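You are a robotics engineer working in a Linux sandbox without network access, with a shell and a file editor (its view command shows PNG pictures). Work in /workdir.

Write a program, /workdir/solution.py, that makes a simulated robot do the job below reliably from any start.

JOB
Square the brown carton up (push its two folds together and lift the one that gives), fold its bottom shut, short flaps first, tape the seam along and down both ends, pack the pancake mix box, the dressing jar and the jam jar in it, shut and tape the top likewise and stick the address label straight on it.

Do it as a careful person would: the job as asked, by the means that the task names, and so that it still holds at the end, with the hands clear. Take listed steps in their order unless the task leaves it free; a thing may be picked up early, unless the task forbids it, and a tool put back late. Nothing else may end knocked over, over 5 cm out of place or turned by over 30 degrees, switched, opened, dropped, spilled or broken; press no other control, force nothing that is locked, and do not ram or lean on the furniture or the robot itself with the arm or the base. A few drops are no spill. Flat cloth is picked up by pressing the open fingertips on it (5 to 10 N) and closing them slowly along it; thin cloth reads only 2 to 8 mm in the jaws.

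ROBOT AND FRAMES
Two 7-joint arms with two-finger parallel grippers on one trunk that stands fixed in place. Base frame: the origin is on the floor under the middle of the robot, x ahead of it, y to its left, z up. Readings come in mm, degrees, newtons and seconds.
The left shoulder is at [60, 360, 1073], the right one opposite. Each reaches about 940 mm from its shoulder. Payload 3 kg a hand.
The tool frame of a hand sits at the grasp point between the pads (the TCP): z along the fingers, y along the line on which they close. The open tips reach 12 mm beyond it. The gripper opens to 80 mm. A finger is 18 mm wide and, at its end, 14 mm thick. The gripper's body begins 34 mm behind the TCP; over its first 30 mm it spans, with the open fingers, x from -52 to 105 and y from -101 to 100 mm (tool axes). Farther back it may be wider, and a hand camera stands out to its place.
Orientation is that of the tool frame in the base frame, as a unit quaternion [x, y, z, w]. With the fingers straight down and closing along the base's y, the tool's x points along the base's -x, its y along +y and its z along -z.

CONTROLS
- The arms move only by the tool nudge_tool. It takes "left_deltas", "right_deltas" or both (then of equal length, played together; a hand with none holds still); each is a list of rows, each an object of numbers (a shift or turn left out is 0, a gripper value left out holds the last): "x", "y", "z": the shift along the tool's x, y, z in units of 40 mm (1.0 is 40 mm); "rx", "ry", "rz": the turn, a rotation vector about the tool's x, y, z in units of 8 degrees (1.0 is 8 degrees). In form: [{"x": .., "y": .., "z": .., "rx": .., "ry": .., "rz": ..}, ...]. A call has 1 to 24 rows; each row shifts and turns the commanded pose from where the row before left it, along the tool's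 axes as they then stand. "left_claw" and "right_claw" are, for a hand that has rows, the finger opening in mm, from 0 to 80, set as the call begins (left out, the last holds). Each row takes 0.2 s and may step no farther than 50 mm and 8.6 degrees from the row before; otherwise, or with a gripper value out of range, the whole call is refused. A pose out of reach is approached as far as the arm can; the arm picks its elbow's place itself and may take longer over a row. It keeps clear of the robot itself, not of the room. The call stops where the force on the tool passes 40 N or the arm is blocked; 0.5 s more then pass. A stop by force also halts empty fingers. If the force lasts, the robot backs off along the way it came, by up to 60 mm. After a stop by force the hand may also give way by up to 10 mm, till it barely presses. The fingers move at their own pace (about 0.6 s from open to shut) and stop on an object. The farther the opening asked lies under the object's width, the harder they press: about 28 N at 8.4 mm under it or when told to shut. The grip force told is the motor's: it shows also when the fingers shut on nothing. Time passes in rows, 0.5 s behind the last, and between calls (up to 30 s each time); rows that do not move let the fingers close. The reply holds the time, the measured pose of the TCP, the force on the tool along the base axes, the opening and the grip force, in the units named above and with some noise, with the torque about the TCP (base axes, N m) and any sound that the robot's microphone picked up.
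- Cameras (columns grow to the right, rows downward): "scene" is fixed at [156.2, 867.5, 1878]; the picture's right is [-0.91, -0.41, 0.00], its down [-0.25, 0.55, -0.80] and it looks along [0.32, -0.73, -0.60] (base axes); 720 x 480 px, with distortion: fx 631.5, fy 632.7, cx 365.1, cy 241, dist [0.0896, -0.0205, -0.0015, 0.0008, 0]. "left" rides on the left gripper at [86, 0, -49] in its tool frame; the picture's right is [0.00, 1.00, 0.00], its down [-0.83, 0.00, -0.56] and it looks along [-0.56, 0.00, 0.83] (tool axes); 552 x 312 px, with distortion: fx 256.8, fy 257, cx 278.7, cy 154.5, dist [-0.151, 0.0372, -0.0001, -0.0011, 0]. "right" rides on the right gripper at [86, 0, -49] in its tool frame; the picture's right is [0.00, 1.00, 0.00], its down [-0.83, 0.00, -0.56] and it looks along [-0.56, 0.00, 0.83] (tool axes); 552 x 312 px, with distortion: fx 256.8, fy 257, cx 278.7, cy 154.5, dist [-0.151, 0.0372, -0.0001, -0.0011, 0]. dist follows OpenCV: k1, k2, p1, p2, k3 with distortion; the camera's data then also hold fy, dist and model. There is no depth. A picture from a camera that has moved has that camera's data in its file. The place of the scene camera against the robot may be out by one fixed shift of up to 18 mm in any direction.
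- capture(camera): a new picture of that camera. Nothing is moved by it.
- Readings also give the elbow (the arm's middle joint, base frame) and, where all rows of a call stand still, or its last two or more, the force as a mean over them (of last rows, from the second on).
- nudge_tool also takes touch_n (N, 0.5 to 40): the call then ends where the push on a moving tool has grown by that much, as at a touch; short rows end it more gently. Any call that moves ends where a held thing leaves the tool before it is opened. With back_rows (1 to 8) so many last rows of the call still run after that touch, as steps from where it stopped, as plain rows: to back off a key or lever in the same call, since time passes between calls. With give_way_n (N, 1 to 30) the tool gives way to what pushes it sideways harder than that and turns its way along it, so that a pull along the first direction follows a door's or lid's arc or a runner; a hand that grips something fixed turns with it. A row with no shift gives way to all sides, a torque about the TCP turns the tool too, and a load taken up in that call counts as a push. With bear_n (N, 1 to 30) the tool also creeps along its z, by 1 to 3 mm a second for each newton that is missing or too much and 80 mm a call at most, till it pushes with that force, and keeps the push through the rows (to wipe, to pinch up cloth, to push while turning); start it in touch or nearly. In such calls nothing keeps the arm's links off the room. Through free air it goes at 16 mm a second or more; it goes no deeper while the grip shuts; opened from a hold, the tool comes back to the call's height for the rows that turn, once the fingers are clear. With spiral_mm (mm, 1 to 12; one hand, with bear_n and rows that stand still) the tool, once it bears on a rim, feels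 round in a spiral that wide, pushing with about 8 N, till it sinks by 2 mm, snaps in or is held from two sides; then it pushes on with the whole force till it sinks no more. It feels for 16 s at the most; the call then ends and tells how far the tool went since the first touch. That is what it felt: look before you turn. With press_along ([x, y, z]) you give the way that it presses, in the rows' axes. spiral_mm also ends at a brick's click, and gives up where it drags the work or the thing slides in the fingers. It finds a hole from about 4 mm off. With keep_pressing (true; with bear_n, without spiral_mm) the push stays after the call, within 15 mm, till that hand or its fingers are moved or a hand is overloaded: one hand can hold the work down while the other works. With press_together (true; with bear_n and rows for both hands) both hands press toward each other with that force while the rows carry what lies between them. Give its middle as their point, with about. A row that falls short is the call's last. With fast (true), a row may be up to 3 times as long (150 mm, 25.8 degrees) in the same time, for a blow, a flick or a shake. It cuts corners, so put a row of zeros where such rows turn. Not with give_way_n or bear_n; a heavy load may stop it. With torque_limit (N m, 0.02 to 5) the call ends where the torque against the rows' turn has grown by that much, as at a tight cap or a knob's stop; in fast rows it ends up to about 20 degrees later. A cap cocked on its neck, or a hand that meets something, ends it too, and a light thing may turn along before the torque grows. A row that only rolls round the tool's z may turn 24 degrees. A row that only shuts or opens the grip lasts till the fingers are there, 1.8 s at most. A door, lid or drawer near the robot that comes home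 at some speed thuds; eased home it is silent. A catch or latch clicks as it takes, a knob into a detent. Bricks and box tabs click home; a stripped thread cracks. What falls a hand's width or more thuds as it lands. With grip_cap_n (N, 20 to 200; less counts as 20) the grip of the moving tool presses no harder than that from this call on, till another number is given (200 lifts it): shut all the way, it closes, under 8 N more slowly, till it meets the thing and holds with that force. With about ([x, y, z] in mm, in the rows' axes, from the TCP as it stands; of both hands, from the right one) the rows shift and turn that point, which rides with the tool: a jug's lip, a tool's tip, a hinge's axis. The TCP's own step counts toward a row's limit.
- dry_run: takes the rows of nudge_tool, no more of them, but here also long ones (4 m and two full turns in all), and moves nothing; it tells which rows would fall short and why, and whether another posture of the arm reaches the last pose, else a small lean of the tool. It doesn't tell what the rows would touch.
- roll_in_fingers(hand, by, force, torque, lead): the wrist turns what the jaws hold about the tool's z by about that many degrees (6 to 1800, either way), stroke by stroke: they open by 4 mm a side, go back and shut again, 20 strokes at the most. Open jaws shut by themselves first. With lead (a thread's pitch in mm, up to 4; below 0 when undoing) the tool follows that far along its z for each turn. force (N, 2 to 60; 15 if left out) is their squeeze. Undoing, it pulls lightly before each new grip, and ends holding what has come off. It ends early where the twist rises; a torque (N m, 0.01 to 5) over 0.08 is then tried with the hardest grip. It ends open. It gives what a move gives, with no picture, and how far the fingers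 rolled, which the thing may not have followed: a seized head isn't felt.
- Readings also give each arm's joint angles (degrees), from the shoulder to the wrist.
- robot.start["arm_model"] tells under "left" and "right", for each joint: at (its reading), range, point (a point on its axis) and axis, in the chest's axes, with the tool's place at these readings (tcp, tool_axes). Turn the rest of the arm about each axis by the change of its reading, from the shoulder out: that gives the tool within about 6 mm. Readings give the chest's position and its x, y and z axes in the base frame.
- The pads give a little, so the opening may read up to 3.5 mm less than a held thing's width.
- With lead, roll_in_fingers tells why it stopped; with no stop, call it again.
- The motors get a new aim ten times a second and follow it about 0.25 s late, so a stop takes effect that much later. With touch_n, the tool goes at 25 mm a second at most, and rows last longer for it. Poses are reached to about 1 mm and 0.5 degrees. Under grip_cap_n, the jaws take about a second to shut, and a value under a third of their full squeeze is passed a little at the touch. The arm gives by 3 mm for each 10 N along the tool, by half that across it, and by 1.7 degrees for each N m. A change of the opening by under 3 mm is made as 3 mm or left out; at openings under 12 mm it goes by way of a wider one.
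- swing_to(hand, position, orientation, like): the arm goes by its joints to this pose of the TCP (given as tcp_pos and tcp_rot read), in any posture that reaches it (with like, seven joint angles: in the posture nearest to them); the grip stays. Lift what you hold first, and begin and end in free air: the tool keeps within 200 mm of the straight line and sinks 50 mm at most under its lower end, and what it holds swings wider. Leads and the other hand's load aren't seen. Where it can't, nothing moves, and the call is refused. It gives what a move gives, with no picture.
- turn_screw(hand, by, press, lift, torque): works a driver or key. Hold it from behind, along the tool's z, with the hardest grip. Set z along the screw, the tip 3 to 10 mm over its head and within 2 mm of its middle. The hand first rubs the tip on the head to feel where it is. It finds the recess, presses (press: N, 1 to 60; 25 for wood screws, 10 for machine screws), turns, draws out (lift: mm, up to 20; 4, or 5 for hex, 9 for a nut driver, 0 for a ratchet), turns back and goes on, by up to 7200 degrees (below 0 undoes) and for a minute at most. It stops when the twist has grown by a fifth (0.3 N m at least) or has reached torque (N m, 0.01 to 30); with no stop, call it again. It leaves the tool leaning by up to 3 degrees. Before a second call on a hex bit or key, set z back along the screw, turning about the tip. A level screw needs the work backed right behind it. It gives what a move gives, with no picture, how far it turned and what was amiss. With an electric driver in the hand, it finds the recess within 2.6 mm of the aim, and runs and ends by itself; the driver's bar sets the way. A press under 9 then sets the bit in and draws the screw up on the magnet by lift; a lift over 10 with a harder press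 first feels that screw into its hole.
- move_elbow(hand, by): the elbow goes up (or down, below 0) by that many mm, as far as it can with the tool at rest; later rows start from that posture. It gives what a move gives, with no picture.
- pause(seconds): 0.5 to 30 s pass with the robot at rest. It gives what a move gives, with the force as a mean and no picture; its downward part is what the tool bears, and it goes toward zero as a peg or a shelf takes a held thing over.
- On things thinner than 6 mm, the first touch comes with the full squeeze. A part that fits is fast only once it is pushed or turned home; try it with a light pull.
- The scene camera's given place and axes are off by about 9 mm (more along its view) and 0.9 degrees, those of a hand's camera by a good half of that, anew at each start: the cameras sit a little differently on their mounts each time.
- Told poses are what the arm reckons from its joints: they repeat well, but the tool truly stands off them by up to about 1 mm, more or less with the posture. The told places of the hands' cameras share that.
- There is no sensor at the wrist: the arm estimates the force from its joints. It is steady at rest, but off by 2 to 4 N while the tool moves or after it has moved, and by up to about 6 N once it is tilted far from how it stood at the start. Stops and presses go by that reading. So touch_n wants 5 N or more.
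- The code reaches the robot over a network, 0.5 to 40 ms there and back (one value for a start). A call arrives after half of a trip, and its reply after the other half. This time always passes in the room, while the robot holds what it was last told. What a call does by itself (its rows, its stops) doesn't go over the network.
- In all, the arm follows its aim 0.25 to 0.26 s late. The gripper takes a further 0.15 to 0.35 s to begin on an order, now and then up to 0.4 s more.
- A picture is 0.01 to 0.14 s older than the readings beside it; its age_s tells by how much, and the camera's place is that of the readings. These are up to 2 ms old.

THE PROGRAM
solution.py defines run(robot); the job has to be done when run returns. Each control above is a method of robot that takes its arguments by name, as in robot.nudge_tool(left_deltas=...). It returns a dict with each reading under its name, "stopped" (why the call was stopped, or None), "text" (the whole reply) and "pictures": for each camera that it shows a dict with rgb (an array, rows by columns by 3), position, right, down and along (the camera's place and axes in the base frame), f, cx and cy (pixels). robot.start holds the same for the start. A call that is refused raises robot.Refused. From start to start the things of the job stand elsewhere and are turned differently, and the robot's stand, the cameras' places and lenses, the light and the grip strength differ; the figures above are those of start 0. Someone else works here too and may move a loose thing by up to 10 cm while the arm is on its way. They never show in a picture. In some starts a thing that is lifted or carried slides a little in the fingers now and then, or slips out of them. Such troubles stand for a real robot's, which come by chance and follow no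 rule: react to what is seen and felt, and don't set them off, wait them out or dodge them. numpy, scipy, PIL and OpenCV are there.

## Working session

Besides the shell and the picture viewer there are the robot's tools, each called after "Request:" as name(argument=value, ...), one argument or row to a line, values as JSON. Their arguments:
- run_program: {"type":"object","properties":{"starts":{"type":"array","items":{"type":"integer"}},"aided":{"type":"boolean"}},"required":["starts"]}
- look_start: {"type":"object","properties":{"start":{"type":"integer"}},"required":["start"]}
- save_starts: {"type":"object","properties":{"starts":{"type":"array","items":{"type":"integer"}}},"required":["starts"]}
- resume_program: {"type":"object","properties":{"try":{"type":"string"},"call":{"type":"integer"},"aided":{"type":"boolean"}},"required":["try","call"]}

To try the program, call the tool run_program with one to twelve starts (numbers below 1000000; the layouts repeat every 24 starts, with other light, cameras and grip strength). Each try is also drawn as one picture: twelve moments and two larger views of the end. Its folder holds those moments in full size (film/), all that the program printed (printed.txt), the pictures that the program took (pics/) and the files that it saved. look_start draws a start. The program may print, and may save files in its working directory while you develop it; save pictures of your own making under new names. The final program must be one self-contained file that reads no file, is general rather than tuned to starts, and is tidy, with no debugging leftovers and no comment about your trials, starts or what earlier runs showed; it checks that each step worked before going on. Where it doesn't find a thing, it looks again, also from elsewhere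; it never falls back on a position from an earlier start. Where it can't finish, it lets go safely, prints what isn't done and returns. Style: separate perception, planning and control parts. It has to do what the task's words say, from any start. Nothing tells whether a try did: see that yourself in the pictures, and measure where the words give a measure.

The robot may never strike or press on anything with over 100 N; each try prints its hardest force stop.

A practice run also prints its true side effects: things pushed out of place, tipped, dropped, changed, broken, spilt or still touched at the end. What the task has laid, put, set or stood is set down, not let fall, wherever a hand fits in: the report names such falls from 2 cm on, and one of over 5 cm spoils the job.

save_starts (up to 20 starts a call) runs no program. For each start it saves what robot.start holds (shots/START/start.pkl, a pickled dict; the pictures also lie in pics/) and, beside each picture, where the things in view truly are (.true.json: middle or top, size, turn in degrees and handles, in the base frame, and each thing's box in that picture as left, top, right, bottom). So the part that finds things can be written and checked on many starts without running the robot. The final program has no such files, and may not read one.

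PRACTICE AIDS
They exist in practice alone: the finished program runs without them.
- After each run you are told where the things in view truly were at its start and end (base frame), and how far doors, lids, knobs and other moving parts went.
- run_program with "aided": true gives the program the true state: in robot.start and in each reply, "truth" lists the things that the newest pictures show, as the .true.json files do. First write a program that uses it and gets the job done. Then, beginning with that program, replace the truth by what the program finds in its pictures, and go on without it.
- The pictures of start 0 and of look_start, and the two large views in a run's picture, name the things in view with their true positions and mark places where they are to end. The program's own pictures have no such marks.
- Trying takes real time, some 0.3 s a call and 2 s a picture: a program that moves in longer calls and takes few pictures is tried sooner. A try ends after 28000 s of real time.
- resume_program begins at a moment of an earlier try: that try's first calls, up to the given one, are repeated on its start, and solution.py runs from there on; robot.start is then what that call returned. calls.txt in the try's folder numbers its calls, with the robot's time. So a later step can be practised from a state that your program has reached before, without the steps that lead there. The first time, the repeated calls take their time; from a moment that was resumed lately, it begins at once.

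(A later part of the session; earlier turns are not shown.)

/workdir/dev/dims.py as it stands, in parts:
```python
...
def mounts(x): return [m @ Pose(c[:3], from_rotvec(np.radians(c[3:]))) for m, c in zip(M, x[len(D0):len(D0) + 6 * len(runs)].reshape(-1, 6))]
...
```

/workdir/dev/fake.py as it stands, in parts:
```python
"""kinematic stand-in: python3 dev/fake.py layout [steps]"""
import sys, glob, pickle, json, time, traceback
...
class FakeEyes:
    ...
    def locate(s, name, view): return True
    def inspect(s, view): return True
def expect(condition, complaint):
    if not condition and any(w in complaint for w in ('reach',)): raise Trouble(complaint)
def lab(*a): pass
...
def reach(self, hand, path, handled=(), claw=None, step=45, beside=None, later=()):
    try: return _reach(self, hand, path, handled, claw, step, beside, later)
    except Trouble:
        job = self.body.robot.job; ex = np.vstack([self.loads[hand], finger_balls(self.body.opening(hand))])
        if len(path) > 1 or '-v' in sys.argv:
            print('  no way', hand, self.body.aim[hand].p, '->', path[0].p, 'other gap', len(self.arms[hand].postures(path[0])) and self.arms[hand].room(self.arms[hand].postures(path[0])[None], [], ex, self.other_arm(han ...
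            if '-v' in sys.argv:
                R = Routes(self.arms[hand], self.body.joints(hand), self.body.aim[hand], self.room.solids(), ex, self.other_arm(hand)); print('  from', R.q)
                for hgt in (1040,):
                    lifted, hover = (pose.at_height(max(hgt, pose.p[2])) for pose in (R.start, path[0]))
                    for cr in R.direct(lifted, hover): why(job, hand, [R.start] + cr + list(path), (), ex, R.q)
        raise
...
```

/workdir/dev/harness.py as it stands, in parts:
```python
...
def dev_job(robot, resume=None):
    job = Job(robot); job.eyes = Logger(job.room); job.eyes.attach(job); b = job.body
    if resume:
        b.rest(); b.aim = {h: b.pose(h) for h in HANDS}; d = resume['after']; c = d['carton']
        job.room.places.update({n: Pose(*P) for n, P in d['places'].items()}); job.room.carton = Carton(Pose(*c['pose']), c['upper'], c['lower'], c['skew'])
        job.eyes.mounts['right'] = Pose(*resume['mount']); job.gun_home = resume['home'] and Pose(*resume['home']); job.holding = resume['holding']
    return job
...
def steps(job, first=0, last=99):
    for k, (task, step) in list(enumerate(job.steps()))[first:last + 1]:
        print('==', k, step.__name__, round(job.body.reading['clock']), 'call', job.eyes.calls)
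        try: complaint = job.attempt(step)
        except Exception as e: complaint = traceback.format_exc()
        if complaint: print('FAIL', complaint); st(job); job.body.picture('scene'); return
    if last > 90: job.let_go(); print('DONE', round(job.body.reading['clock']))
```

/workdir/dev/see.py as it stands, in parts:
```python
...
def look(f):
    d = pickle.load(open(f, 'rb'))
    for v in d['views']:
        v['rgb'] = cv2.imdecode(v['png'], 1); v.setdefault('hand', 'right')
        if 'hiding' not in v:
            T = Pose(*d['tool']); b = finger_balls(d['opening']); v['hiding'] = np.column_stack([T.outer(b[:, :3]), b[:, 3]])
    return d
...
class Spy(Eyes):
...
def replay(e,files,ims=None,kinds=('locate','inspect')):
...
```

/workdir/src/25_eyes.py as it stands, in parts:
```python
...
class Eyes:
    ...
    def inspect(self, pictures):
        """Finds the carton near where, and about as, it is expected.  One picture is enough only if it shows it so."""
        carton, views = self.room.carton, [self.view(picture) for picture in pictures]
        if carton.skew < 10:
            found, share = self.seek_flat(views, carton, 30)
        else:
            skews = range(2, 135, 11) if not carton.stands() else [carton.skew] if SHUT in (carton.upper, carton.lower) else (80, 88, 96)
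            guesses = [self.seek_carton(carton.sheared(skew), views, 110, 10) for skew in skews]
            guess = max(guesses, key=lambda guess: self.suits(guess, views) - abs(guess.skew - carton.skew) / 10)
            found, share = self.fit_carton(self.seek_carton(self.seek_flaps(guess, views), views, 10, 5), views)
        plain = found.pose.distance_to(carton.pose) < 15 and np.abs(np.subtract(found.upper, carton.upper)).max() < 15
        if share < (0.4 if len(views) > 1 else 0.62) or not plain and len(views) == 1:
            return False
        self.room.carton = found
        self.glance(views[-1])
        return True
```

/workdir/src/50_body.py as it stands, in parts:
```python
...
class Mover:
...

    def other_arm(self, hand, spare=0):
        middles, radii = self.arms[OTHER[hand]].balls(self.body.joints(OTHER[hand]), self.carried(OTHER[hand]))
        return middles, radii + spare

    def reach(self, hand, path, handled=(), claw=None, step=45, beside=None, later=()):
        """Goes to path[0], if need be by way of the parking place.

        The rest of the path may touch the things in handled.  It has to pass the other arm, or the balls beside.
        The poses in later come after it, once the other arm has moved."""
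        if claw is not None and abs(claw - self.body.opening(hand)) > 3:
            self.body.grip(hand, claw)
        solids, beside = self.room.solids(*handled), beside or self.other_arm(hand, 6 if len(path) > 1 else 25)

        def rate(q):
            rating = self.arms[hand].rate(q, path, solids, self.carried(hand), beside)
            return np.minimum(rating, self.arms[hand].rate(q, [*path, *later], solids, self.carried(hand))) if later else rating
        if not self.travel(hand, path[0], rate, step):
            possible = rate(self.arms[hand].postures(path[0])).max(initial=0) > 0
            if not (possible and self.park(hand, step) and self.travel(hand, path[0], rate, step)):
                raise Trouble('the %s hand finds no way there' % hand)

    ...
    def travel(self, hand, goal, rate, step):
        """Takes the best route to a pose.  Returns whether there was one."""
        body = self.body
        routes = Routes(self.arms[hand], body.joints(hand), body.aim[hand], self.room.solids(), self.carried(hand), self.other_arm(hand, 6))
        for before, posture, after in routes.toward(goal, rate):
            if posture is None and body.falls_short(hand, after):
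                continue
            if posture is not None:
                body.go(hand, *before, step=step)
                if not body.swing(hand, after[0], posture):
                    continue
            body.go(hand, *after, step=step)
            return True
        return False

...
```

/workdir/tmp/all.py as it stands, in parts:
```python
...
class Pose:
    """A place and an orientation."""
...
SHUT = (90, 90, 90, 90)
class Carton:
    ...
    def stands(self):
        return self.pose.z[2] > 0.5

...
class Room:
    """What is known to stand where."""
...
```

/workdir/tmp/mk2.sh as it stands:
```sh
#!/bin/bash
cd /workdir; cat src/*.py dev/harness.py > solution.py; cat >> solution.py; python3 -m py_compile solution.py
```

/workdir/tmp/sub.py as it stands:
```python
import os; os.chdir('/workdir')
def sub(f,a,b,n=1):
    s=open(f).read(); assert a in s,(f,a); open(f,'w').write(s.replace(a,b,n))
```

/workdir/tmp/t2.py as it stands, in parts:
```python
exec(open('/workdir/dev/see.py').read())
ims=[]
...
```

```bash
cd /workdir; python3 - <<'E'
exec(open('/workdir/tmp/sub.py').read())
sub('src/25_eyes.py', "skews = range(2, 135, 11) if not carton.stands() else [carton.skew] if SHUT in (carton.upper, carton.lower) else (80, 88, 96)", "skews = [carton.skew] if carton.stands() else range(2, 135, 11)")
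sub('dev/fake.py', "    def inspect(s, view): return True", "    def inspect(s, views): return True")
sub('dev/fake.py', "def expect(condition, complaint):\n    if not condition and any(w in complaint for w in ('reach',))", "def expect(condition, complaint):\n    if not condition and any(w in complaint for w in ('reach', 'no way'))")
E
cat > tmp/t3.py <<'E'
exec(open('/workdir/dev/see.py').read())
for r in ('068_start15','068_start20','068_start3'):
    e=Spy(Room()); e.mounts['right']=Pose(*look('runs/%s/look001.pkl'%r)['mount']); replay(e,sorted(glob.glob('runs/%s/look*.pkl'%r)),kinds=('inspect',))
E
python3 tmp/t3.py | cut -c1-200; OMP_NUM_THREADS=1 python3 dev/fake.py 11 | cut -c1-200
```

```text
15/ 004 r  cart 247/301 (-0.0 0.0 0.0) 0.3s
15/ 005 r  cart 233/300 (-0.0 0.0 -0.0) 0.3s
15/ 006 r  cart 320/371 (0.0 -0.0 -0.0) flaps [0 0 0 0] skew 78.9 27.7s
15/ 007 r  cart 270/382 (-1.2 0.3 -0.0) flaps [-0.4 -1.  -0.2 -0. ] skew 78.4 6.2s
15/ 012 r  cart 272/388 (-1.2 0.4 0.0) flaps [-0.4 -1.8  0.1 -0.3] skew 78.7 5.4s
15/ 013 r  cart 269/337 (0.0 -0.0 0.0) flaps [ 0.  0. -0.  0.] skew 85.1 5.0s
15/ 014 r  cart 249/290 (0.0 -0.0 -0.0) flaps [ 0.  0. -0.  0.] skew 86.6 3.6s
15/ 016 r MISS cart 221/267 (12.0 1.8 0.4) flaps [-0.  32.7 -2.8 33.8] skew 86.6 3.8s
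15/ 018 r MISS cart 214/267 (11.8 3.4 -0.3) flaps [-0.1 32.7  0.1 34.6] skew 88.4 5.0s
20/ 004 r  cart 241/300 (0.0 0.0 -0.0) 0.4s
20/ 005 r  cart 232/298 (0.0 0.0 -0.0) 0.3s
20/ 006 r  cart 301/372 (-0.0 0.0 0.0) flaps [0 0 0 0] skew 78.5 26.9s
20/ 007 r  cart 239/363 (-0.4 -1.0 -0.2) flaps [ 1.2  0.3 -0.2 -4.5] skew 78.8 4.4s
20/ 012 r  cart 247/357 (-0.7 -1.6 -0.1) flaps [ 1.3  0.4 -1.2 -1.2] skew 77.9 4.2s
20/ 013 r MISS cart 176/354 (-0.4 -15.0 0.7) flaps [ 3.6  6.2 -0.9 -0.1] skew 77.4 4.0s
20/ 015 r MISS cart 238/355 (-74.6 17.2 0.3) flaps [-0.9 -4.1  1.  12. ] skew 79.2 4.0s
20/ 016 r  cart 213/302 (0.0 -0.0 0.0) flaps [ 0.   0.  -0.  -0.1] skew 86.8 5.7s
20/ 018 r MISS cart 139/244 (-0.6 -50.0 7.2) flaps [26.2 -0.   0.5  2.3] skew 86.8 5.1s
20/ 019 r MISS cart 109/113 (6.0 32.2 -1.0) flaps [32.4 -0.3 -0.9  0.3] skew 87.9 1.2s
3/l 009 r  cart 219/299 (0.0 0.1 0.0) 0.3s
3/l 010 r  cart 211/300 (0.0 -0.1 0.0) 0.4s
3/l 011 r MISS cart 306/372 (-0.6 16.7 -0.4) flaps [0 0 0 0] skew 90.0 23.9s
3/l 012 r MISS cart 243/400 (1.0 -0.3 0.3) flaps [1.3 0.5 1.1 0.1] skew 80.2 4.7s
3/l 017 r MISS cart 195/312 (14.0 -34.1 3.6) flaps [-5.3 -1.1 -0.6  0.9] skew 79.7 4.6s
3/l 018 r MISS cart 164/304 (3.8 -14.6 1.7) flaps [ 5.7  9.  -0.1 -7.8] skew 76.7 4.4s
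3/l 019 r MISS cart 154/283 (1.4 6.4 -4.9) flaps [-1.  -5.8 -0.3  1.1] skew 80.1 6.0s
3/l 021 r MISS cart 218/249 (26.7 15.9 23.6) flaps [ 0.7 -1.9 39.6  1.8] skew 82.9 4.2s
11:0 survey    t  24 n 15 cpu  1 swings 0 gap 205 (27, 4) (20, 4) (388, 'panca') (194, 'leafl') 
11:1 square_up t 107 n 50 cpu  4 swings 2 gap  84 (16, 7) (11, 4) (-1, 'table') (18, 'label') 
11:2 stand_up  t 141 n 64 cpu  1 swings 1 gap  90 (21, 4) (14, 4) (87, 'table') (330, 'table') 
  no way left [ 400.  230. 1100.] -> [ 564.  -70. 1021.] other gap 60.42919849867661
   q [-67. -43. 103. 119. 100.  31. -35.] arm -0 margin 43 j2 at 13/14 []
   q [114.  47. -79. 119. 102.  34. -34.] arm -0 margin 41 j2 at 13/14 []
   q [-76. -30. 116. 118.  92.  19. -37.] arm -0 margin 39 j3 at 13/14 []
   q [-67. -43. 103. 119. 100.  31. -35.] arm 60 margin 55 j4 at 1/2 []
   q [114.  47. -79. 119. 102.  34. -34.] arm 60 margin 50 j1 at 0/2 []
   q [-76. -30. 116. 118.  92.  19. -37.] arm 60 margin 48 j3 at 0/2 []
11:3 close TROUBLE the left hand finds no way there [('close', 2099), ('fold_long_flaps', 2078), ('reach', 89), ('reach', 1682)]
11 end 247 113
```

```bash
cd /workdir; python3 - <<'E'
exec(open('/workdir/tmp/sub.py').read())
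f='src/50_body.py'
sub(f, '''    def other_arm(self, hand, spare=0):
''', '''    def other_arm(self, hand, spare=0):
        """The other arm's balls; the robot keeps a little farther off the thick links."""
''')
sub(f, "return middles, radii + spare", "return middles, radii + spare + 6 * (radii > 45)")
sub(f, "self.other_arm(hand, 6 if len(path) > 1 else 25)", "self.other_arm(hand, 0 if len(path) > 1 else 20)")
sub(f, "self.other_arm(hand, 6))", "self.other_arm(hand))")
sub('src/25_eyes.py', "skews = [carton.skew] if carton.stands() else range(2, 135, 11)", "skews = [carton.skew] if carton.stands() or len(views) == 1 else range(2, 135, 11)")
E
OMP_NUM_THREADS=1 python3 dev/fake.py 11 | cut -c1-200
```

```text
11:0 survey    t  24 n 15 cpu  1 swings 0 gap 205 (27, 4) (20, 4) (388, 'panca') (194, 'leafl') 
11:1 square_up t 107 n 50 cpu  5 swings 2 gap  84 (16, 7) (11, 4) (-1, 'table') (18, 'label') 
11:2 stand_up  t 141 n 64 cpu  1 swings 1 gap  90 (21, 4) (14, 4) (87, 'table') (330, 'table') 
11:3 close     t 410 n176 cpu 13 swings 1 gap   6 (20, 4) (11, 4) (107, 'dress') (3, 'tape ') 
11:4 return_gun t 448 n194 cpu  5 swings 0 gap 477 (27, 4) (19, 7) (388, 'panca') (11, 'label') 
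11:5 turn_over t 508 n219 cpu  5 swings 1 gap 175 (19, 4) (15, 1) (11, 'table') (23, 'table') 
11:6 open_out  t 566 n250 cpu  2 swings 1 gap  47 (27, 4) (15, 1) (47, 'dress') (22, 'dress') 
11:7 pack      t 679 n316 cpu 10 swings 2 gap  38 (27, 4) (19, 3) (388, 'panca') (4, 'dress') 
11:8 gather    t 708 n328 cpu  1 swings 0 gap 124 (27, 4) (36, 2) (83, 'table') (37, 'label') 
11:9 close     t 985 n441 cpu 19 swings 1 gap   6 (17, 6) (10, 4) (63, 'jam j') (3, 'tape ') 
11:10 return_gun t1024 n459 cpu  6 swings 0 gap 484 (28, 4) (16, 2) (416, 'table') (11, 'label') 
11:11 label     t1112 n507 cpu  2 swings 1 gap 308 (28, 4) (13, 6) (416, 'table') (33, 'label') 
11 end 1112 507 d p* d* j*
```

```bash
cd /workdir; tmp/mk2.sh <<'E'
def run(robot): steps(dev_job(robot))
E
```

```text
(no output)
```

Request:
run_program(
  starts=[0,3,7,11,15,18,20,22],
  aided=true,
)

```text
start 0: the program ran to its end; ended at 631 s after 298 calls; force stops 1, the hardest at 42 N; side effects: none; picture: runs/074_start0/film.png
truly, at the start (base frame, mm): brown carton middle [740.0, -252.0, 742.0], turned -101.0 degrees; pancake mix box middle [627.0, -73.0, 761.0], turned -150.0 degrees; brown carton inside top [696.0, -243.0, 818.0], turned -101.0 degrees; dressing jar middle [825.0, -71.0, 772.0], turned 68.0 degrees; jam jar middle [775.0, 23.0, 772.0], turned -4.0 degrees; address label middle [674.0, -591.0, 815.0], turned -107.0 degrees; brown carton back bottom flap middle [623.0, -382.0, 751.0], turned to 0.0 degrees (shut 90.0, open 0.0); brown carton front bottom flap middle [653.0, -235.0, 742.0], turned to 0.0 degrees (shut 90.0, open 0.0); brown carton back wall middle [710.0, -399.0, 751.0], turned to 178.0 degrees (shut 90.0, open 0.0); brown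 carton left bottom flap middle [663.0, -206.0, 748.0], turned to 0.0 degrees (shut 90.0, open 0.0)
truly, at the end (base frame, mm): brown carton middle [595.0, -283.0, 866.0], turned -10.0 degrees; pancake mix box middle [602.0, 51.0, 761.0], turned -121.0 degrees; brown carton inside top [607.0, -207.0, 911.0], turned -10.0 degrees; dressing jar middle [723.0, 81.0, 772.0], turned 68.0 degrees; jam jar middle [775.0, 23.0, 772.0], turned -4.0 degrees; address label middle [674.0, -591.0, 815.0], turned -107.0 degrees; brown carton front bottom flap middle [600.0, -253.0, 941.0], turned to 51.9 degrees (shut 90.0, open 0.0); brown carton left bottom flap middle [540.0, -196.0, 915.0], turned to 87.1 degrees (shut 90.0, open 0.0); brown carton left wall middle [502.0, -189.0, 866.0], turned to 89.9 degrees (shut 90.0, open 0.0); brown carton right bottom flap middle [675.0, -218.0, 915.0], turned to 87.1 degrees (shut 90.0, open 0.0); brown carton back bottom flap middle [615.0, -161.0, 941.0], turned to 51.9 degrees (shut 90.0, open 0.0); brown carton front top flap middle [595.0, -283.0, 778.0], turned to -0.2 degrees (shut 90.0, open 0.0); label feeder middle [699.0, -598.0, 777.0], turned -107.0 degrees
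truly, parts that move: brown carton back bottom flap turns from 90 (shut) to 0 (open) degrees: 0 at the start, -2.1 to 90.3 on the way, 51.9 at the end; brown carton front bottom flap turns from 90 (shut) to 0 (open) degrees: 0 at the start, -1.2 to 90.3 on the way, 51.9 at the end; brown carton back wall turns from 90 (shut) to 0 (open) degrees: 178 at the start, 45 to 178 on the way, 90.1 at the end; brown carton left bottom flap turns from 90 (shut) to 0 (open) degrees: 0 at the start, 0 to 109.4 on the way, 87.1 at the end; brown carton back top flap turns from 90 (shut) to 0 (open) degrees: 0 at the start, 0 to 11.7 on the way, 1.4 at the end; brown carton left wall turns from 90 (shut) to 0 (open) degrees: 2 at the start, 2 to 135 on the way, 89.9 at the end; brown carton left top flap turns from 90 (shut) to 0 (open) degrees: 0 at the start, 0 to 0 on the way, 0 at the end; brown carton front top flap turns from 90 (shut) to 0 (open) degrees: 0 at the start, -4 to 1.7 on the way, -0.2 at the end
FAIL the right hand finds no way there

start 3: the program ran to its end; ended at 687 s after 309 calls; force stops 1, the hardest at 40 N; side effects: none; picture: runs/074_start3/film.png
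truly, at the start (base frame, mm): pancake mix box middle [639.0, 30.0, 761.0], turned 61.0 degrees; brown carton inside top [621.0, -228.0, 818.0], turned -91.0 degrees; dressing jar middle [672.0, -77.0, 772.0], turned 80.0 degrees; jam jar middle [811.0, -58.0, 772.0], turned 18.0 degrees; address label middle [715.0, -578.0, 815.0], turned -97.0 degrees; brown carton back bottom flap middle [574.0, -377.0, 751.0], turned to 0.0 degrees (shut 90.0, open 0.0); brown carton right bottom flap middle [578.0, -407.0, 744.0], turned to -0.0 degrees (shut 90.0, open 0.0); brown carton right wall middle [663.0, -408.0, 744.0], turned to 2.0 degrees (shut 90.0, open 0.0); brown carton back wall middle [663.0, -378.0, 751.0], turned to 178.0 degrees (shut 90.0, open 0.0); label feeder middle [741.0, -581.0, 777.0], turned -97.0 degrees; brown carton front bottom flap middle [576.0, -227.0, 742.0], turned to 0.0 degrees (shut 90.0, open 0.0); brown carton right top flap middle [748.0, -409.0, 744.0], turned to -0.0 degrees (shut 90.0, open 0.0); brown carton back top flap middle [752.0, -379.0, 751.0], turned to 0.0 degrees (shut 90.0, open 0.0); brown carton left bottom flap middle [581.0, -197.0, 748.0], turned to 0.0 degrees (shut 90.0, open 0.0)
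truly, at the end (base frame, mm): brown carton middle [593.0, -279.0, 866.0], turned -7.0 degrees; pancake mix box middle [602.0, 49.0, 761.0], turned 61.0 degrees; dressing jar middle [751.0, 5.0, 772.0], turned 80.0 degrees; jam jar middle [811.0, -58.0, 772.0], turned 18.0 degrees; address label middle [715.0, -578.0, 815.0], turned -97.0 degrees; brown carton front bottom flap middle [596.0, -254.0, 945.0], turned to 42.1 degrees (shut 90.0, open 0.0); brown carton left bottom flap middle [535.0, -194.0, 915.0], turned to 86.8 degrees (shut 90.0, open 0.0); brown carton left wall middle [497.0, -189.0, 866.0], turned to 89.8 degrees (shut 90.0, open 0.0); brown carton right bottom flap middle [671.0, -212.0, 915.0], turned to 87.1 degrees (shut 90.0, open 0.0); brown carton front top flap middle [593.0, -279.0, 778.0], turned to 0.3 degrees (shut 90.0, open 0.0); brown carton back bottom flap middle [609.0, -156.0, 942.0], turned to 50.3 degrees (shut 90.0, open 0.0)
truly, parts that move: brown carton back bottom flap turns from 90 (shut) to 0 (open) degrees: 0 at the start, -1.4 to 90.4 on the way, 50.3 at the end; brown carton right bottom flap turns from 90 (shut) to 0 (open) degrees: -0 at the start, -0 to 109.8 on the way, 87.1 at the end; brown carton right wall turns from 90 (shut) to 0 (open) degrees: 2 at the start, 2 to 135 on the way, 89.8 at the end; brown carton back wall turns from 90 (shut) to 0 (open) degrees: 178 at the start, 45 to 178 on the way, 90.2 at the end; brown carton front bottom flap turns from 90 (shut) to 0 (open) degrees: 0 at the start, -0.3 to 82.1 on the way, 42.1 at the end; brown carton right top flap turns from 90 (shut) to 0 (open) degrees: -0 at the start, -0 to -0 on the way, -0 at the end; brown carton back top flap turns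 from 90 (shut) to 0 (open) degrees: 0 at the start, -2.6 to 13 on the way, 1.1 at the end; brown carton left bottom flap turns from 90 (shut) to 0 (open) degrees: 0 at the start, 0 to 105.8 on the way, 86.8 at the end
FAIL the right hand fell short

start 7: the program ran to its end; ended at 1286 s after 528 calls; force stops 5, the hardest at 53 N; side effects: none; picture: runs/074_start7/film.png
truly, at the start (base frame, mm): brown carton middle [707.0, -255.0, 742.0], turned -90.0 degrees; pancake mix box middle [638.0, 47.0, 761.0], turned -108.0 degrees; brown carton inside top [662.0, -255.0, 818.0], turned -90.0 degrees; dressing jar middle [617.0, -99.0, 772.0], turned -44.0 degrees; jam jar middle [784.0, 63.0, 772.0], turned 93.0 degrees; address label middle [687.0, -615.0, 815.0], turned -90.0 degrees; brown carton back bottom flap middle [618.0, -405.0, 751.0], turned to 0.0 degrees (shut 90.0, open 0.0); brown carton right bottom flap middle [622.0, -435.0, 744.0], turned to -0.0 degrees (shut 90.0, open 0.0); brown carton back wall middle [707.0, -405.0, 751.0], turned to 178.0 degrees (shut 90.0, open 0.0); brown carton front bottom flap middle [618.0, -255.0, 742.0], turned to 0.0 degrees (shut 90.0, open 0.0); brown carton left bottom flap middle [622.0, -225.0, 748.0], turned to 0.0 degrees (shut 90.0, open 0.0); brown carton left wall middle [707.0, -225.0, 748.0], turned to 2.0 degrees (shut 90.0, open 0.0); brown carton back top flap middle [796.0, -405.0, 751.0], turned to 0.0 degrees (shut 90.0, open 0.0); label feeder middle [713.0, -615.0, 777.0], turned -90.0 degrees; brown carton front top flap middle [796.0, -255.0, 742.0], turned to 0.0 degrees (shut 90.0, open 0.0); brown carton left top flap middle [792.0, -225.0, 748.0],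 turned to 0.0 degrees (shut 90.0, open 0.0)
truly, at the end (base frame, mm): brown carton middle [710.0, -310.0, 848.0], turned 79.0 degrees; pancake mix box middle [604.0, 65.0, 761.0], turned -108.0 degrees; dressing jar middle [753.0, -9.0, 772.0], turned -44.0 degrees; jam jar middle [740.0, 82.0, 772.0], turned 94.0 degrees; address label middle [687.0, -615.0, 815.0], turned -90.0 degrees; brown carton left wall middle [724.0, -238.0, 955.0], turned to 87.9 degrees (shut 90.0, open 0.0); brown carton left top flap middle [640.0, -222.0, 954.0], turned to 1.5 degrees (shut 90.0, open 0.0); brown carton back wall middle [739.0, -159.0, 849.0], turned to 92.1 degrees (shut 90.0, open 0.0); brown carton back top flap middle [652.0, -143.0, 849.0], turned to 0.3 degrees (shut 90.0, open 0.0); brown carton back bottom flap middle [782.0, -206.0, 847.0], turned to 89.6 degrees (shut 90.0, open 0.0); brown carton front top flap middle [623.0, -292.0, 848.0], turned to 1.3 degrees (shut 90.0, open 0.0); brown carton right wall middle [725.0, -231.0, 742.0], turned to 87.9 degrees (shut 90.0, open 0.0); brown carton right top flap middle [642.0, -215.0, 743.0], turned to 1.2 degrees (shut 90.0, open 0.0); leaflet middle [971.0, -120.0, 885.0], turned -90.0 degrees; label feeder middle [713.0, -615.0, 777.0], turned -90.0 degrees
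truly, parts that move: brown carton back bottom flap turns from 90 (shut) to 0 (open) degrees: 0 at the start, -1.5 to 90.3 on the way, 89.6 at the end; brown carton right bottom flap turns from 90 (shut) to 0 (open) degrees: -0 at the start, -0.1 to 111.4 on the way, 89.7 at the end; brown carton back wall turns from 90 (shut) to 0 (open) degrees: 178 at the start, 45 to 178 on the way, 92.1 at the end; brown carton front bottom flap turns from 90 (shut) to 0 (open) degrees: 0 at the start, -1.4 to 90.3 on the way, 89.9 at the end; brown carton left bottom flap turns from 90 (shut) to 0 (open) degrees: 0 at the start, 0 to 109.8 on the way, 89.7 at the end; brown carton left wall turns from 90 (shut) to 0 (open) degrees: 2 at the start, 2 to 135 on the way, 87.9 at the end; brown carton back top flap turns from 90 (shut) to 0 (open) degrees: 0 at the start, -0.3 to 8.7 on the way, 0.3 at the end; brown carton front top flap turns from 90 (shut) to 0 (open) degrees: 0 at the start, -3.7 to 2.5 on the way, 1.3 at the end
FAIL stopped in row 4 (right hand): the force on the tool passed its limit at 50 N (the readings are from after the stop); the commanded pose is now the measured one

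start 11: the program ran to its end; ended at 547 s after 249 calls; force stops 1, the hardest at 40 N; side effects: tape gun is still touched; picture: runs/074_start11/film.png
truly, at the start (base frame, mm): brown carton middle [707.0, -255.0, 742.0], turned -90.0 degrees; pancake mix box middle [578.0, 11.0, 761.0], turned 94.0 degrees; brown carton inside top [662.0, -255.0, 818.0], turned -90.0 degrees; dressing jar middle [779.0, -50.0, 772.0], turned 37.0 degrees; jam jar middle [723.0, 80.0, 772.0], turned -146.0 degrees; address label middle [687.0, -615.0, 815.0], turned -90.0 degrees; brown carton back bottom flap middle [618.0, -405.0, 751.0], turned to 0.0 degrees (shut 90.0, open 0.0); brown carton right bottom flap middle [622.0, -435.0, 744.0], turned to -0.0 degrees (shut 90.0, open 0.0); brown carton front bottom flap middle [618.0, -255.0, 742.0], turned to 0.0 degrees (shut 90.0, open 0.0); brown carton left bottom flap middle [622.0, -225.0, 748.0], turned to 0.0 degrees (shut 90.0, open 0.0); brown carton back wall middle [707.0, -405.0, 751.0], turned to 178.0 degrees (shut 90.0, open 0.0); brown carton right wall middle [707.0, -435.0, 744.0], turned to 2.0 degrees (shut 90.0, open 0.0); brown carton left wall middle [707.0, -225.0, 748.0], turned to 2.0 degrees (shut 90.0, open 0.0)
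truly, at the end (base frame, mm): brown carton middle [611.0, -298.0, 866.0], turned -15.0 degrees; pancake mix box middle [578.0, 11.0, 761.0], turned 94.0 degrees; brown carton inside top [631.0, -224.0, 911.0], turned -15.0 degrees; dressing jar middle [753.0, -9.0, 772.0], turned 37.0 degrees; jam jar middle [723.0, 80.0, 772.0], turned -146.0 degrees; address label middle [687.0, -615.0, 815.0], turned -90.0 degrees; red tape gun middle [447.0, -145.0, 1047.0], turned -21.0 degrees; brown carton left bottom flap middle [567.0, -207.0, 913.0], turned to 90.0 degrees (shut 90.0, open 0.0); brown carton left wall middle [530.0, -196.0, 866.0], turned to 88.7 degrees (shut 90.0, open 0.0); brown carton back bottom flap middle [645.0, -188.0, 917.0], turned to 90.3 degrees (shut 90.0, open 0.0); brown carton front bottom flap middle [621.0, -261.0, 917.0], turned to 90.1 degrees (shut 90.0, open 0.0); brown carton left top flap middle [530.0, -196.0, 782.0], turned to -0.0 degrees (shut 90.0, open 0.0); brown carton back wall middle [655.0, -151.0, 866.0], turned to 91.3 degrees (shut 90.0, open 0.0); brown carton right bottom flap middle [700.0, -242.0, 913.0], turned to 90.0 degrees (shut 90.0, open 0.0); brown carton back top flap middle [655.0, -151.0, 778.0], turned to 0.8 degrees (shut 90.0, open 0.0); brown carton front top flap middle [611.0, -299.0, 778.0], turned to -0.8 degrees (shut 90.0, open 0.0)
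truly, parts that move: brown carton back bottom flap turns from 90 (shut) to 0 (open) degrees: 0 at the start, -1.5 to 90.4 on the way, 90.3 at the end; brown carton right bottom flap turns from 90 (shut) to 0 (open) degrees: -0 at the start, -0 to 111.9 on the way, 90 at the end; brown carton front bottom flap turns from 90 (shut) to 0 (open) degrees: 0 at the start, -1.3 to 90.3 on the way, 90.1 at the end; brown carton left bottom flap turns from 90 (shut) to 0 (open) degrees: 0 at the start, 0 to 112 on the way, 90 at the end; brown carton back wall turns from 90 (shut) to 0 (open) degrees: 178 at the start, 45 to 178 on the way, 91.3 at the end; brown carton right wall turns from 90 (shut) to 0 (open) degrees: 2 at the start, 2 to 135 on the way, 88.7 at the end; brown carton left wall turns from 90 (shut) to 0 (open) degrees: 2 at the start, 2 to 135 on the way, 88.7 at the end; brown carton back top flap turns from 90 (shut) to 0 (open) degrees: 0 at the start, -1.3 to 8.6 on the way, 0.8 at the end
FAIL Traceback (most recent call last):
  File "solution.py", line 2344, in steps
    try: complaint = job.attempt(step)
                     ~~~~~~~~~~~^^^^^^
  File "solution.py", line 1765, in attempt
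    return step()
  File "solution.py", line 2095, in close
    self.stage_gun()
    ~~~~~~~~~~~~~~^^
  File "solution.py", line 2167, in stage_gun
    if self.planner.grip_room(self.find(GUN)) >= 0:
                              ~~~~~~~~~^^^^^
  File "solution.py", line 1791, in find
    for picture in self.views(self.room.places[name].p + 50 * Z, 290, 28):
                              ~~~~~~~~~~~~~~~~^^^^^^
KeyError: 'tape gun'

start 15: the program ran to its end; ended at 499 s after 227 calls; force stops 1, the hardest at 41 N; side effects: none; picture: runs/074_start15/film.png
truly, at the start (base frame, mm): brown carton middle [679.0, -294.0, 742.0], turned -80.0 degrees; pancake mix box middle [665.0, 43.0, 761.0], turned 87.0 degrees; brown carton inside top [635.0, -302.0, 818.0], turned -80.0 degrees; dressing jar middle [762.0, 36.0, 772.0], turned 27.0 degrees; jam jar middle [787.0, -50.0, 772.0], turned 74.0 degrees; address label middle [693.0, -642.0, 815.0], turned -106.0 degrees; brown carton back bottom flap middle [616.0, -457.0, 751.0], turned to 0.0 degrees (shut 90.0, open 0.0); brown carton right bottom flap middle [625.0, -486.0, 744.0], turned to -0.0 degrees (shut 90.0, open 0.0); brown carton front bottom flap middle [591.0, -309.0, 742.0], turned to 0.0 degrees (shut 90.0, open 0.0); brown carton left bottom flap middle [590.0, -279.0, 748.0], turned to 0.0 degrees (shut 90.0, open 0.0); brown carton back wall middle [703.0, -442.0, 751.0], turned to 178.0 degrees (shut 90.0, open 0.0); label feeder middle [718.0, -649.0, 777.0], turned -106.0 degrees; brown carton left wall middle [674.0, -265.0, 748.0], turned to 2.0 degrees (shut 90.0, open 0.0); leaflet middle [931.0, -157.0, 885.0], turned -94.0 degrees; brown carton back top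 flap middle [791.0, -428.0, 751.0], turned to 0.0 degrees (shut 90.0, open 0.0)
truly, at the end (base frame, mm): brown carton middle [624.0, -264.0, 866.0], turned -3.0 degrees; pancake mix box middle [588.0, 48.0, 761.0], turned 87.0 degrees; brown carton inside top [628.0, -187.0, 911.0], turned -3.0 degrees; dressing jar middle [762.0, 36.0, 772.0], turned 27.0 degrees; jam jar middle [787.0, -50.0, 772.0], turned 74.0 degrees; address label middle [693.0, -642.0, 815.0], turned -106.0 degrees; brown carton front bottom flap middle [625.0, -241.0, 947.0], turned to 37.4 degrees (shut 90.0, open 0.0); brown carton left bottom flap middle [559.0, -184.0, 915.0], turned to 86.9 degrees (shut 90.0, open 0.0); brown carton left wall middle [521.0, -182.0, 866.0], turned to 89.9 degrees (shut 90.0, open 0.0)
truly, parts that move: brown carton back bottom flap turns from 90 (shut) to 0 (open) degrees: 0 at the start, -1.8 to 90.3 on the way, 49.7 at the end; brown carton right bottom flap turns from 90 (shut) to 0 (open) degrees: -0 at the start, -0.1 to 109.9 on the way, 86.9 at the end; brown carton front bottom flap turns from 90 (shut) to 0 (open) degrees: 0 at the start, 0 to 71.6 on the way, 37.4 at the end; brown carton left bottom flap turns from 90 (shut) to 0 (open) degrees: 0 at the start, 0 to 105 on the way, 86.9 at the end; brown carton back wall turns from 90 (shut) to 0 (open) degrees: 178 at the start, 45 to 178 on the way, 90.1 at the end; brown carton left wall turns from 90 (shut) to 0 (open) degrees: 2 at the start, 2 to 135 on the way, 89.9 at the end; brown carton back top flap turns from 90 (shut) to 0 (open) degrees: 0 at the start, 0 to 2.3 on the way, 1.5 at the end; brown carton front top flap turns from 90 (shut) to 0 (open) degrees: 0 at the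 start, -2.1 to 4 on the way, 1.2 at the end
FAIL the flap is not in the fingers

start 18: the program ran to its end; ended at 899 s after 420 calls; force stops 0; side effects: none; picture: runs/074_start18/film.png
truly, at the start (base frame, mm): brown carton middle [664.0, -209.0, 742.0], turned -78.0 degrees; pancake mix box middle [614.0, -4.0, 761.0], turned -79.0 degrees; brown carton inside top [620.0, -218.0, 818.0], turned -78.0 degrees; dressing jar middle [795.0, -48.0, 772.0], turned 93.0 degrees; jam jar middle [715.0, 15.0, 772.0], turned 140.0 degrees; address label middle [637.0, -576.0, 815.0], turned -97.0 degrees; brown carton back bottom flap middle [608.0, -374.0, 751.0], turned to 0.0 degrees (shut 90.0, open 0.0); brown carton right bottom flap middle [618.0, -402.0, 744.0], turned to -0.0 degrees (shut 90.0, open 0.0); brown carton front bottom flap middle [577.0, -227.0, 742.0], turned to 0.0 degrees (shut 90.0, open 0.0); brown carton left bottom flap middle [575.0, -197.0, 748.0], turned to 0.0 degrees (shut 90.0, open 0.0); brown carton back wall middle [695.0, -356.0, 751.0], turned to 178.0 degrees (shut 90.0, open 0.0); brown carton right wall middle [701.0, -385.0, 744.0], turned to 2.0 degrees (shut 90.0, open 0.0); brown carton left wall middle [658.0, -179.0, 748.0], turned to 2.0 degrees (shut 90.0, open 0.0); label feeder middle [663.0, -579.0, 777.0], turned -97.0 degrees; brown carton back top flap middle [782.0, -338.0, 751.0], turned to 0.0 degrees (shut 90.0, open 0.0); brown carton right top flap middle [784.0, -368.0, 744.0], turned to -0.0 degrees (shut 90.0, open 0.0)
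truly, at the end (base frame, mm): brown carton middle [738.0, -294.0, 792.0], turned 179.0 degrees; pancake mix box middle [598.0, 65.0, 761.0], turned -109.0 degrees; brown carton inside top [739.0, -217.0, 748.0], turned 179.0 degrees; dressing jar middle [691.0, 66.0, 772.0], turned 93.0 degrees; jam jar middle [767.0, 52.0, 772.0], turned 144.0 degrees; address label middle [637.0, -576.0, 815.0], turned -97.0 degrees; label feeder middle [663.0, -579.0, 777.0], turned -97.0 degrees; brown carton right top flap middle [631.0, -216.0, 877.0], turned to 0.9 degrees (shut 90.0, open 0.0); brown carton front top flap middle [738.0, -293.0, 881.0], turned to 0.8 degrees (shut 90.0, open 0.0)
truly, parts that move: brown carton back bottom flap turns from 90 (shut) to 0 (open) degrees: 0 at the start, -1.7 to 90.4 on the way, 90 at the end; brown carton right bottom flap turns from 90 (shut) to 0 (open) degrees: -0 at the start, -0 to 108.9 on the way, 89.7 at the end; brown carton front bottom flap turns from 90 (shut) to 0 (open) degrees: 0 at the start, -1.1 to 90.3 on the way, 90 at the end; brown carton left bottom flap turns from 90 (shut) to 0 (open) degrees: 0 at the start, 0 to 109.4 on the way, 89.7 at the end; brown carton back wall turns from 90 (shut) to 0 (open) degrees: 178 at the start, 45 to 178 on the way, 91.7 at the end; brown carton right wall turns from 90 (shut) to 0 (open) degrees: 2 at the start, 2 to 135 on the way, 88.3 at the end; brown carton left wall turns from 90 (shut) to 0 (open) degrees: 2 at the start, 2 to 135 on the way, 88.3 at the end; brown carton back top flap turns from 90 (shut) to 0 (open) degrees: 0 at the start, -0.8 to 6.1 on the way, 0.8 at the end
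FAIL the left hand cannot reach there

start 20: the program ran to its end; ended at 519 s after 241 calls; force stops 1, the hardest at 43 N; side effects: none; picture: runs/074_start20/film.png
truly, at the start (base frame, mm): brown carton middle [665.0, -221.0, 742.0], turned -81.0 degrees; pancake mix box middle [663.0, -49.0, 761.0], turned 3.0 degrees; brown carton inside top [621.0, -227.0, 818.0], turned -81.0 degrees; dressing jar middle [641.0, 65.0, 772.0], turned -3.0 degrees; jam jar middle [833.0, 58.0, 772.0], turned -115.0 degrees; address label middle [731.0, -588.0, 815.0], turned -119.0 degrees; brown carton back bottom flap middle [600.0, -382.0, 751.0], turned to 0.0 degrees (shut 90.0, open 0.0); brown carton front bottom flap middle [578.0, -234.0, 742.0], turned to 0.0 degrees (shut 90.0, open 0.0); brown carton left bottom flap middle [577.0, -204.0, 748.0], turned to 0.0 degrees (shut 90.0, open 0.0); brown carton back wall middle [688.0, -369.0, 751.0], turned to 178.0 degrees (shut 90.0, open 0.0); brown carton left wall middle [661.0, -191.0, 748.0], turned to 2.0 degrees (shut 90.0, open 0.0); brown carton back top flap middle [776.0, -356.0, 751.0], turned to 0.0 degrees (shut 90.0, open 0.0); brown carton front top flap middle [753.0, -207.0, 742.0], turned to 0.0 degrees (shut 90.0, open 0.0); brown carton left top flap middle [745.0, -178.0, 748.0], turned to 0.0 degrees (shut 90.0, open 0.0)
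truly, at the end (base frame, mm): brown carton middle [614.0, -286.0, 866.0], turned -8.0 degrees; pancake mix box middle [734.0, 21.0, 761.0], turned 93.0 degrees; dressing jar middle [641.0, 65.0, 772.0], turned -3.0 degrees; jam jar middle [833.0, 58.0, 772.0], turned -115.0 degrees; address label middle [731.0, -588.0, 815.0], turned -119.0 degrees; brown carton front bottom flap middle [618.0, -263.0, 947.0], turned to 37.9 degrees (shut 90.0, open 0.0); brown carton left bottom flap middle [557.0, -200.0, 915.0], turned to 87.0 degrees (shut 90.0, open 0.0); brown carton left wall middle [520.0, -195.0, 866.0], turned to 89.9 degrees (shut 90.0, open 0.0); brown carton front top flap middle [614.0, -286.0, 778.0], turned to 0.5 degrees (shut 90.0, open 0.0); brown carton back bottom flap middle [632.0, -163.0, 941.0], turned to 50.9 degrees (shut 90.0, open 0.0)
truly, parts that move: brown carton back bottom flap turns from 90 (shut) to 0 (open) degrees: 0 at the start, -2.1 to 90.3 on the way, 50.9 at the end; brown carton front bottom flap turns from 90 (shut) to 0 (open) degrees: 0 at the start, -1.1 to 72.5 on the way, 37.9 at the end; brown carton left bottom flap turns from 90 (shut) to 0 (open) degrees: 0 at the start, 0 to 115.9 on the way, 87 at the end; brown carton back wall turns from 90 (shut) to 0 (open) degrees: 178 at the start, 45 to 178 on the way, 90.1 at the end; brown carton left wall turns from 90 (shut) to 0 (open) degrees: 2 at the start, 2 to 135 on the way, 89.9 at the end; brown carton back top flap turns from 90 (shut) to 0 (open) degrees: 0 at the start, -1.3 to 8.7 on the way, 1.1 at the end; brown carton front top flap turns from 90 (shut) to 0 (open) degrees: 0 at the start, -3.3 to 1.8 on the way, 0.5 at the end; brown carton left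 top flap turns from 90 (shut) to 0 (open) degrees: 0 at the start, 0 to 0 on the way, -0 at the end
FAIL the flaps are not shut

start 22: the program ran to its end; ended at 1420 s after 682 calls; force stops 0; side effects: none; picture: runs/074_start22/film.png
truly, at the start (base frame, mm): brown carton middle [684.0, -274.0, 742.0], turned -98.0 degrees; pancake mix box middle [663.0, -23.0, 761.0], turned 93.0 degrees; brown carton inside top [640.0, -267.0, 818.0], turned -98.0 degrees; dressing jar middle [791.0, -18.0, 772.0], turned -115.0 degrees; jam jar middle [788.0, 71.0, 772.0], turned -69.0 degrees; address label middle [662.0, -632.0, 815.0], turned -82.0 degrees; brown carton back bottom flap middle [576.0, -410.0, 751.0], turned to 0.0 degrees (shut 90.0, open 0.0); brown carton right bottom flap middle [575.0, -440.0, 744.0], turned to -0.0 degrees (shut 90.0, open 0.0); brown carton front bottom flap middle [597.0, -261.0, 742.0], turned to 0.0 degrees (shut 90.0, open 0.0); brown carton left bottom flap middle [605.0, -232.0, 748.0], turned to 0.0 degrees (shut 90.0, open 0.0); brown carton back wall middle [664.0, -422.0, 751.0], turned to 178.0 degrees (shut 90.0, open 0.0); brown carton right wall middle [660.0, -452.0, 744.0], turned to 2.0 degrees (shut 90.0, open 0.0); brown carton left wall middle [689.0, -244.0, 748.0], turned to 2.0 degrees (shut 90.0, open 0.0); leaflet middle [941.0, -131.0, 885.0], turned -83.0 degrees; brown carton left top flap middle [773.0, -256.0, 748.0], turned to 0.0 degrees (shut 90.0, open 0.0); brown carton back top flap middle [752.0, -434.0, 751.0], turned to 0.0 degrees (shut 90.0, open 0.0)
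truly, at the end (base frame, mm): brown carton middle [649.0, -286.0, 792.0], turned 178.0 degrees; dressing jar middle [709.0, -207.0, 780.0], turned -53.0 degrees; jam jar middle [593.0, -206.0, 780.0], turned 77.0 degrees; address label middle [649.0, -243.0, 845.0], turned -91.0 degrees; label feeder middle [688.0, -628.0, 777.0], turned -82.0 degrees; brown carton front top flap middle [650.0, -248.0, 843.0], turned to 90.1 degrees (shut 90.0, open 0.0); brown carton right top flap middle [580.0, -205.0, 839.0], turned to 89.8 degrees (shut 90.0, open 0.0)
truly, parts that move: brown carton back bottom flap turns from 90 (shut) to 0 (open) degrees: 0 at the start, -1 to 90.3 on the way, 90 at the end; brown carton right bottom flap turns from 90 (shut) to 0 (open) degrees: -0 at the start, -0 to 110.8 on the way, 89.7 at the end; brown carton front bottom flap turns from 90 (shut) to 0 (open) degrees: 0 at the start, 0 to 90.3 on the way, 90 at the end; brown carton left bottom flap turns from 90 (shut) to 0 (open) degrees: 0 at the start, 0 to 107.6 on the way, 89.7 at the end; brown carton back wall turns from 90 (shut) to 0 (open) degrees: 178 at the start, 45 to 178 on the way, 92 at the end; brown carton right wall turns from 90 (shut) to 0 (open) degrees: 2 at the start, 2 to 135 on the way, 88 at the end; brown carton left wall turns from 90 (shut) to 0 (open) degrees: 2 at the start, 2 to 135 on the way, 88 at the end; brown carton left top flap turns from 90 (shut) to 0 (open) degrees: 0 at the start, -0.6 to 108.6 on the way, 89.8 at the end
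DONE 1420
```

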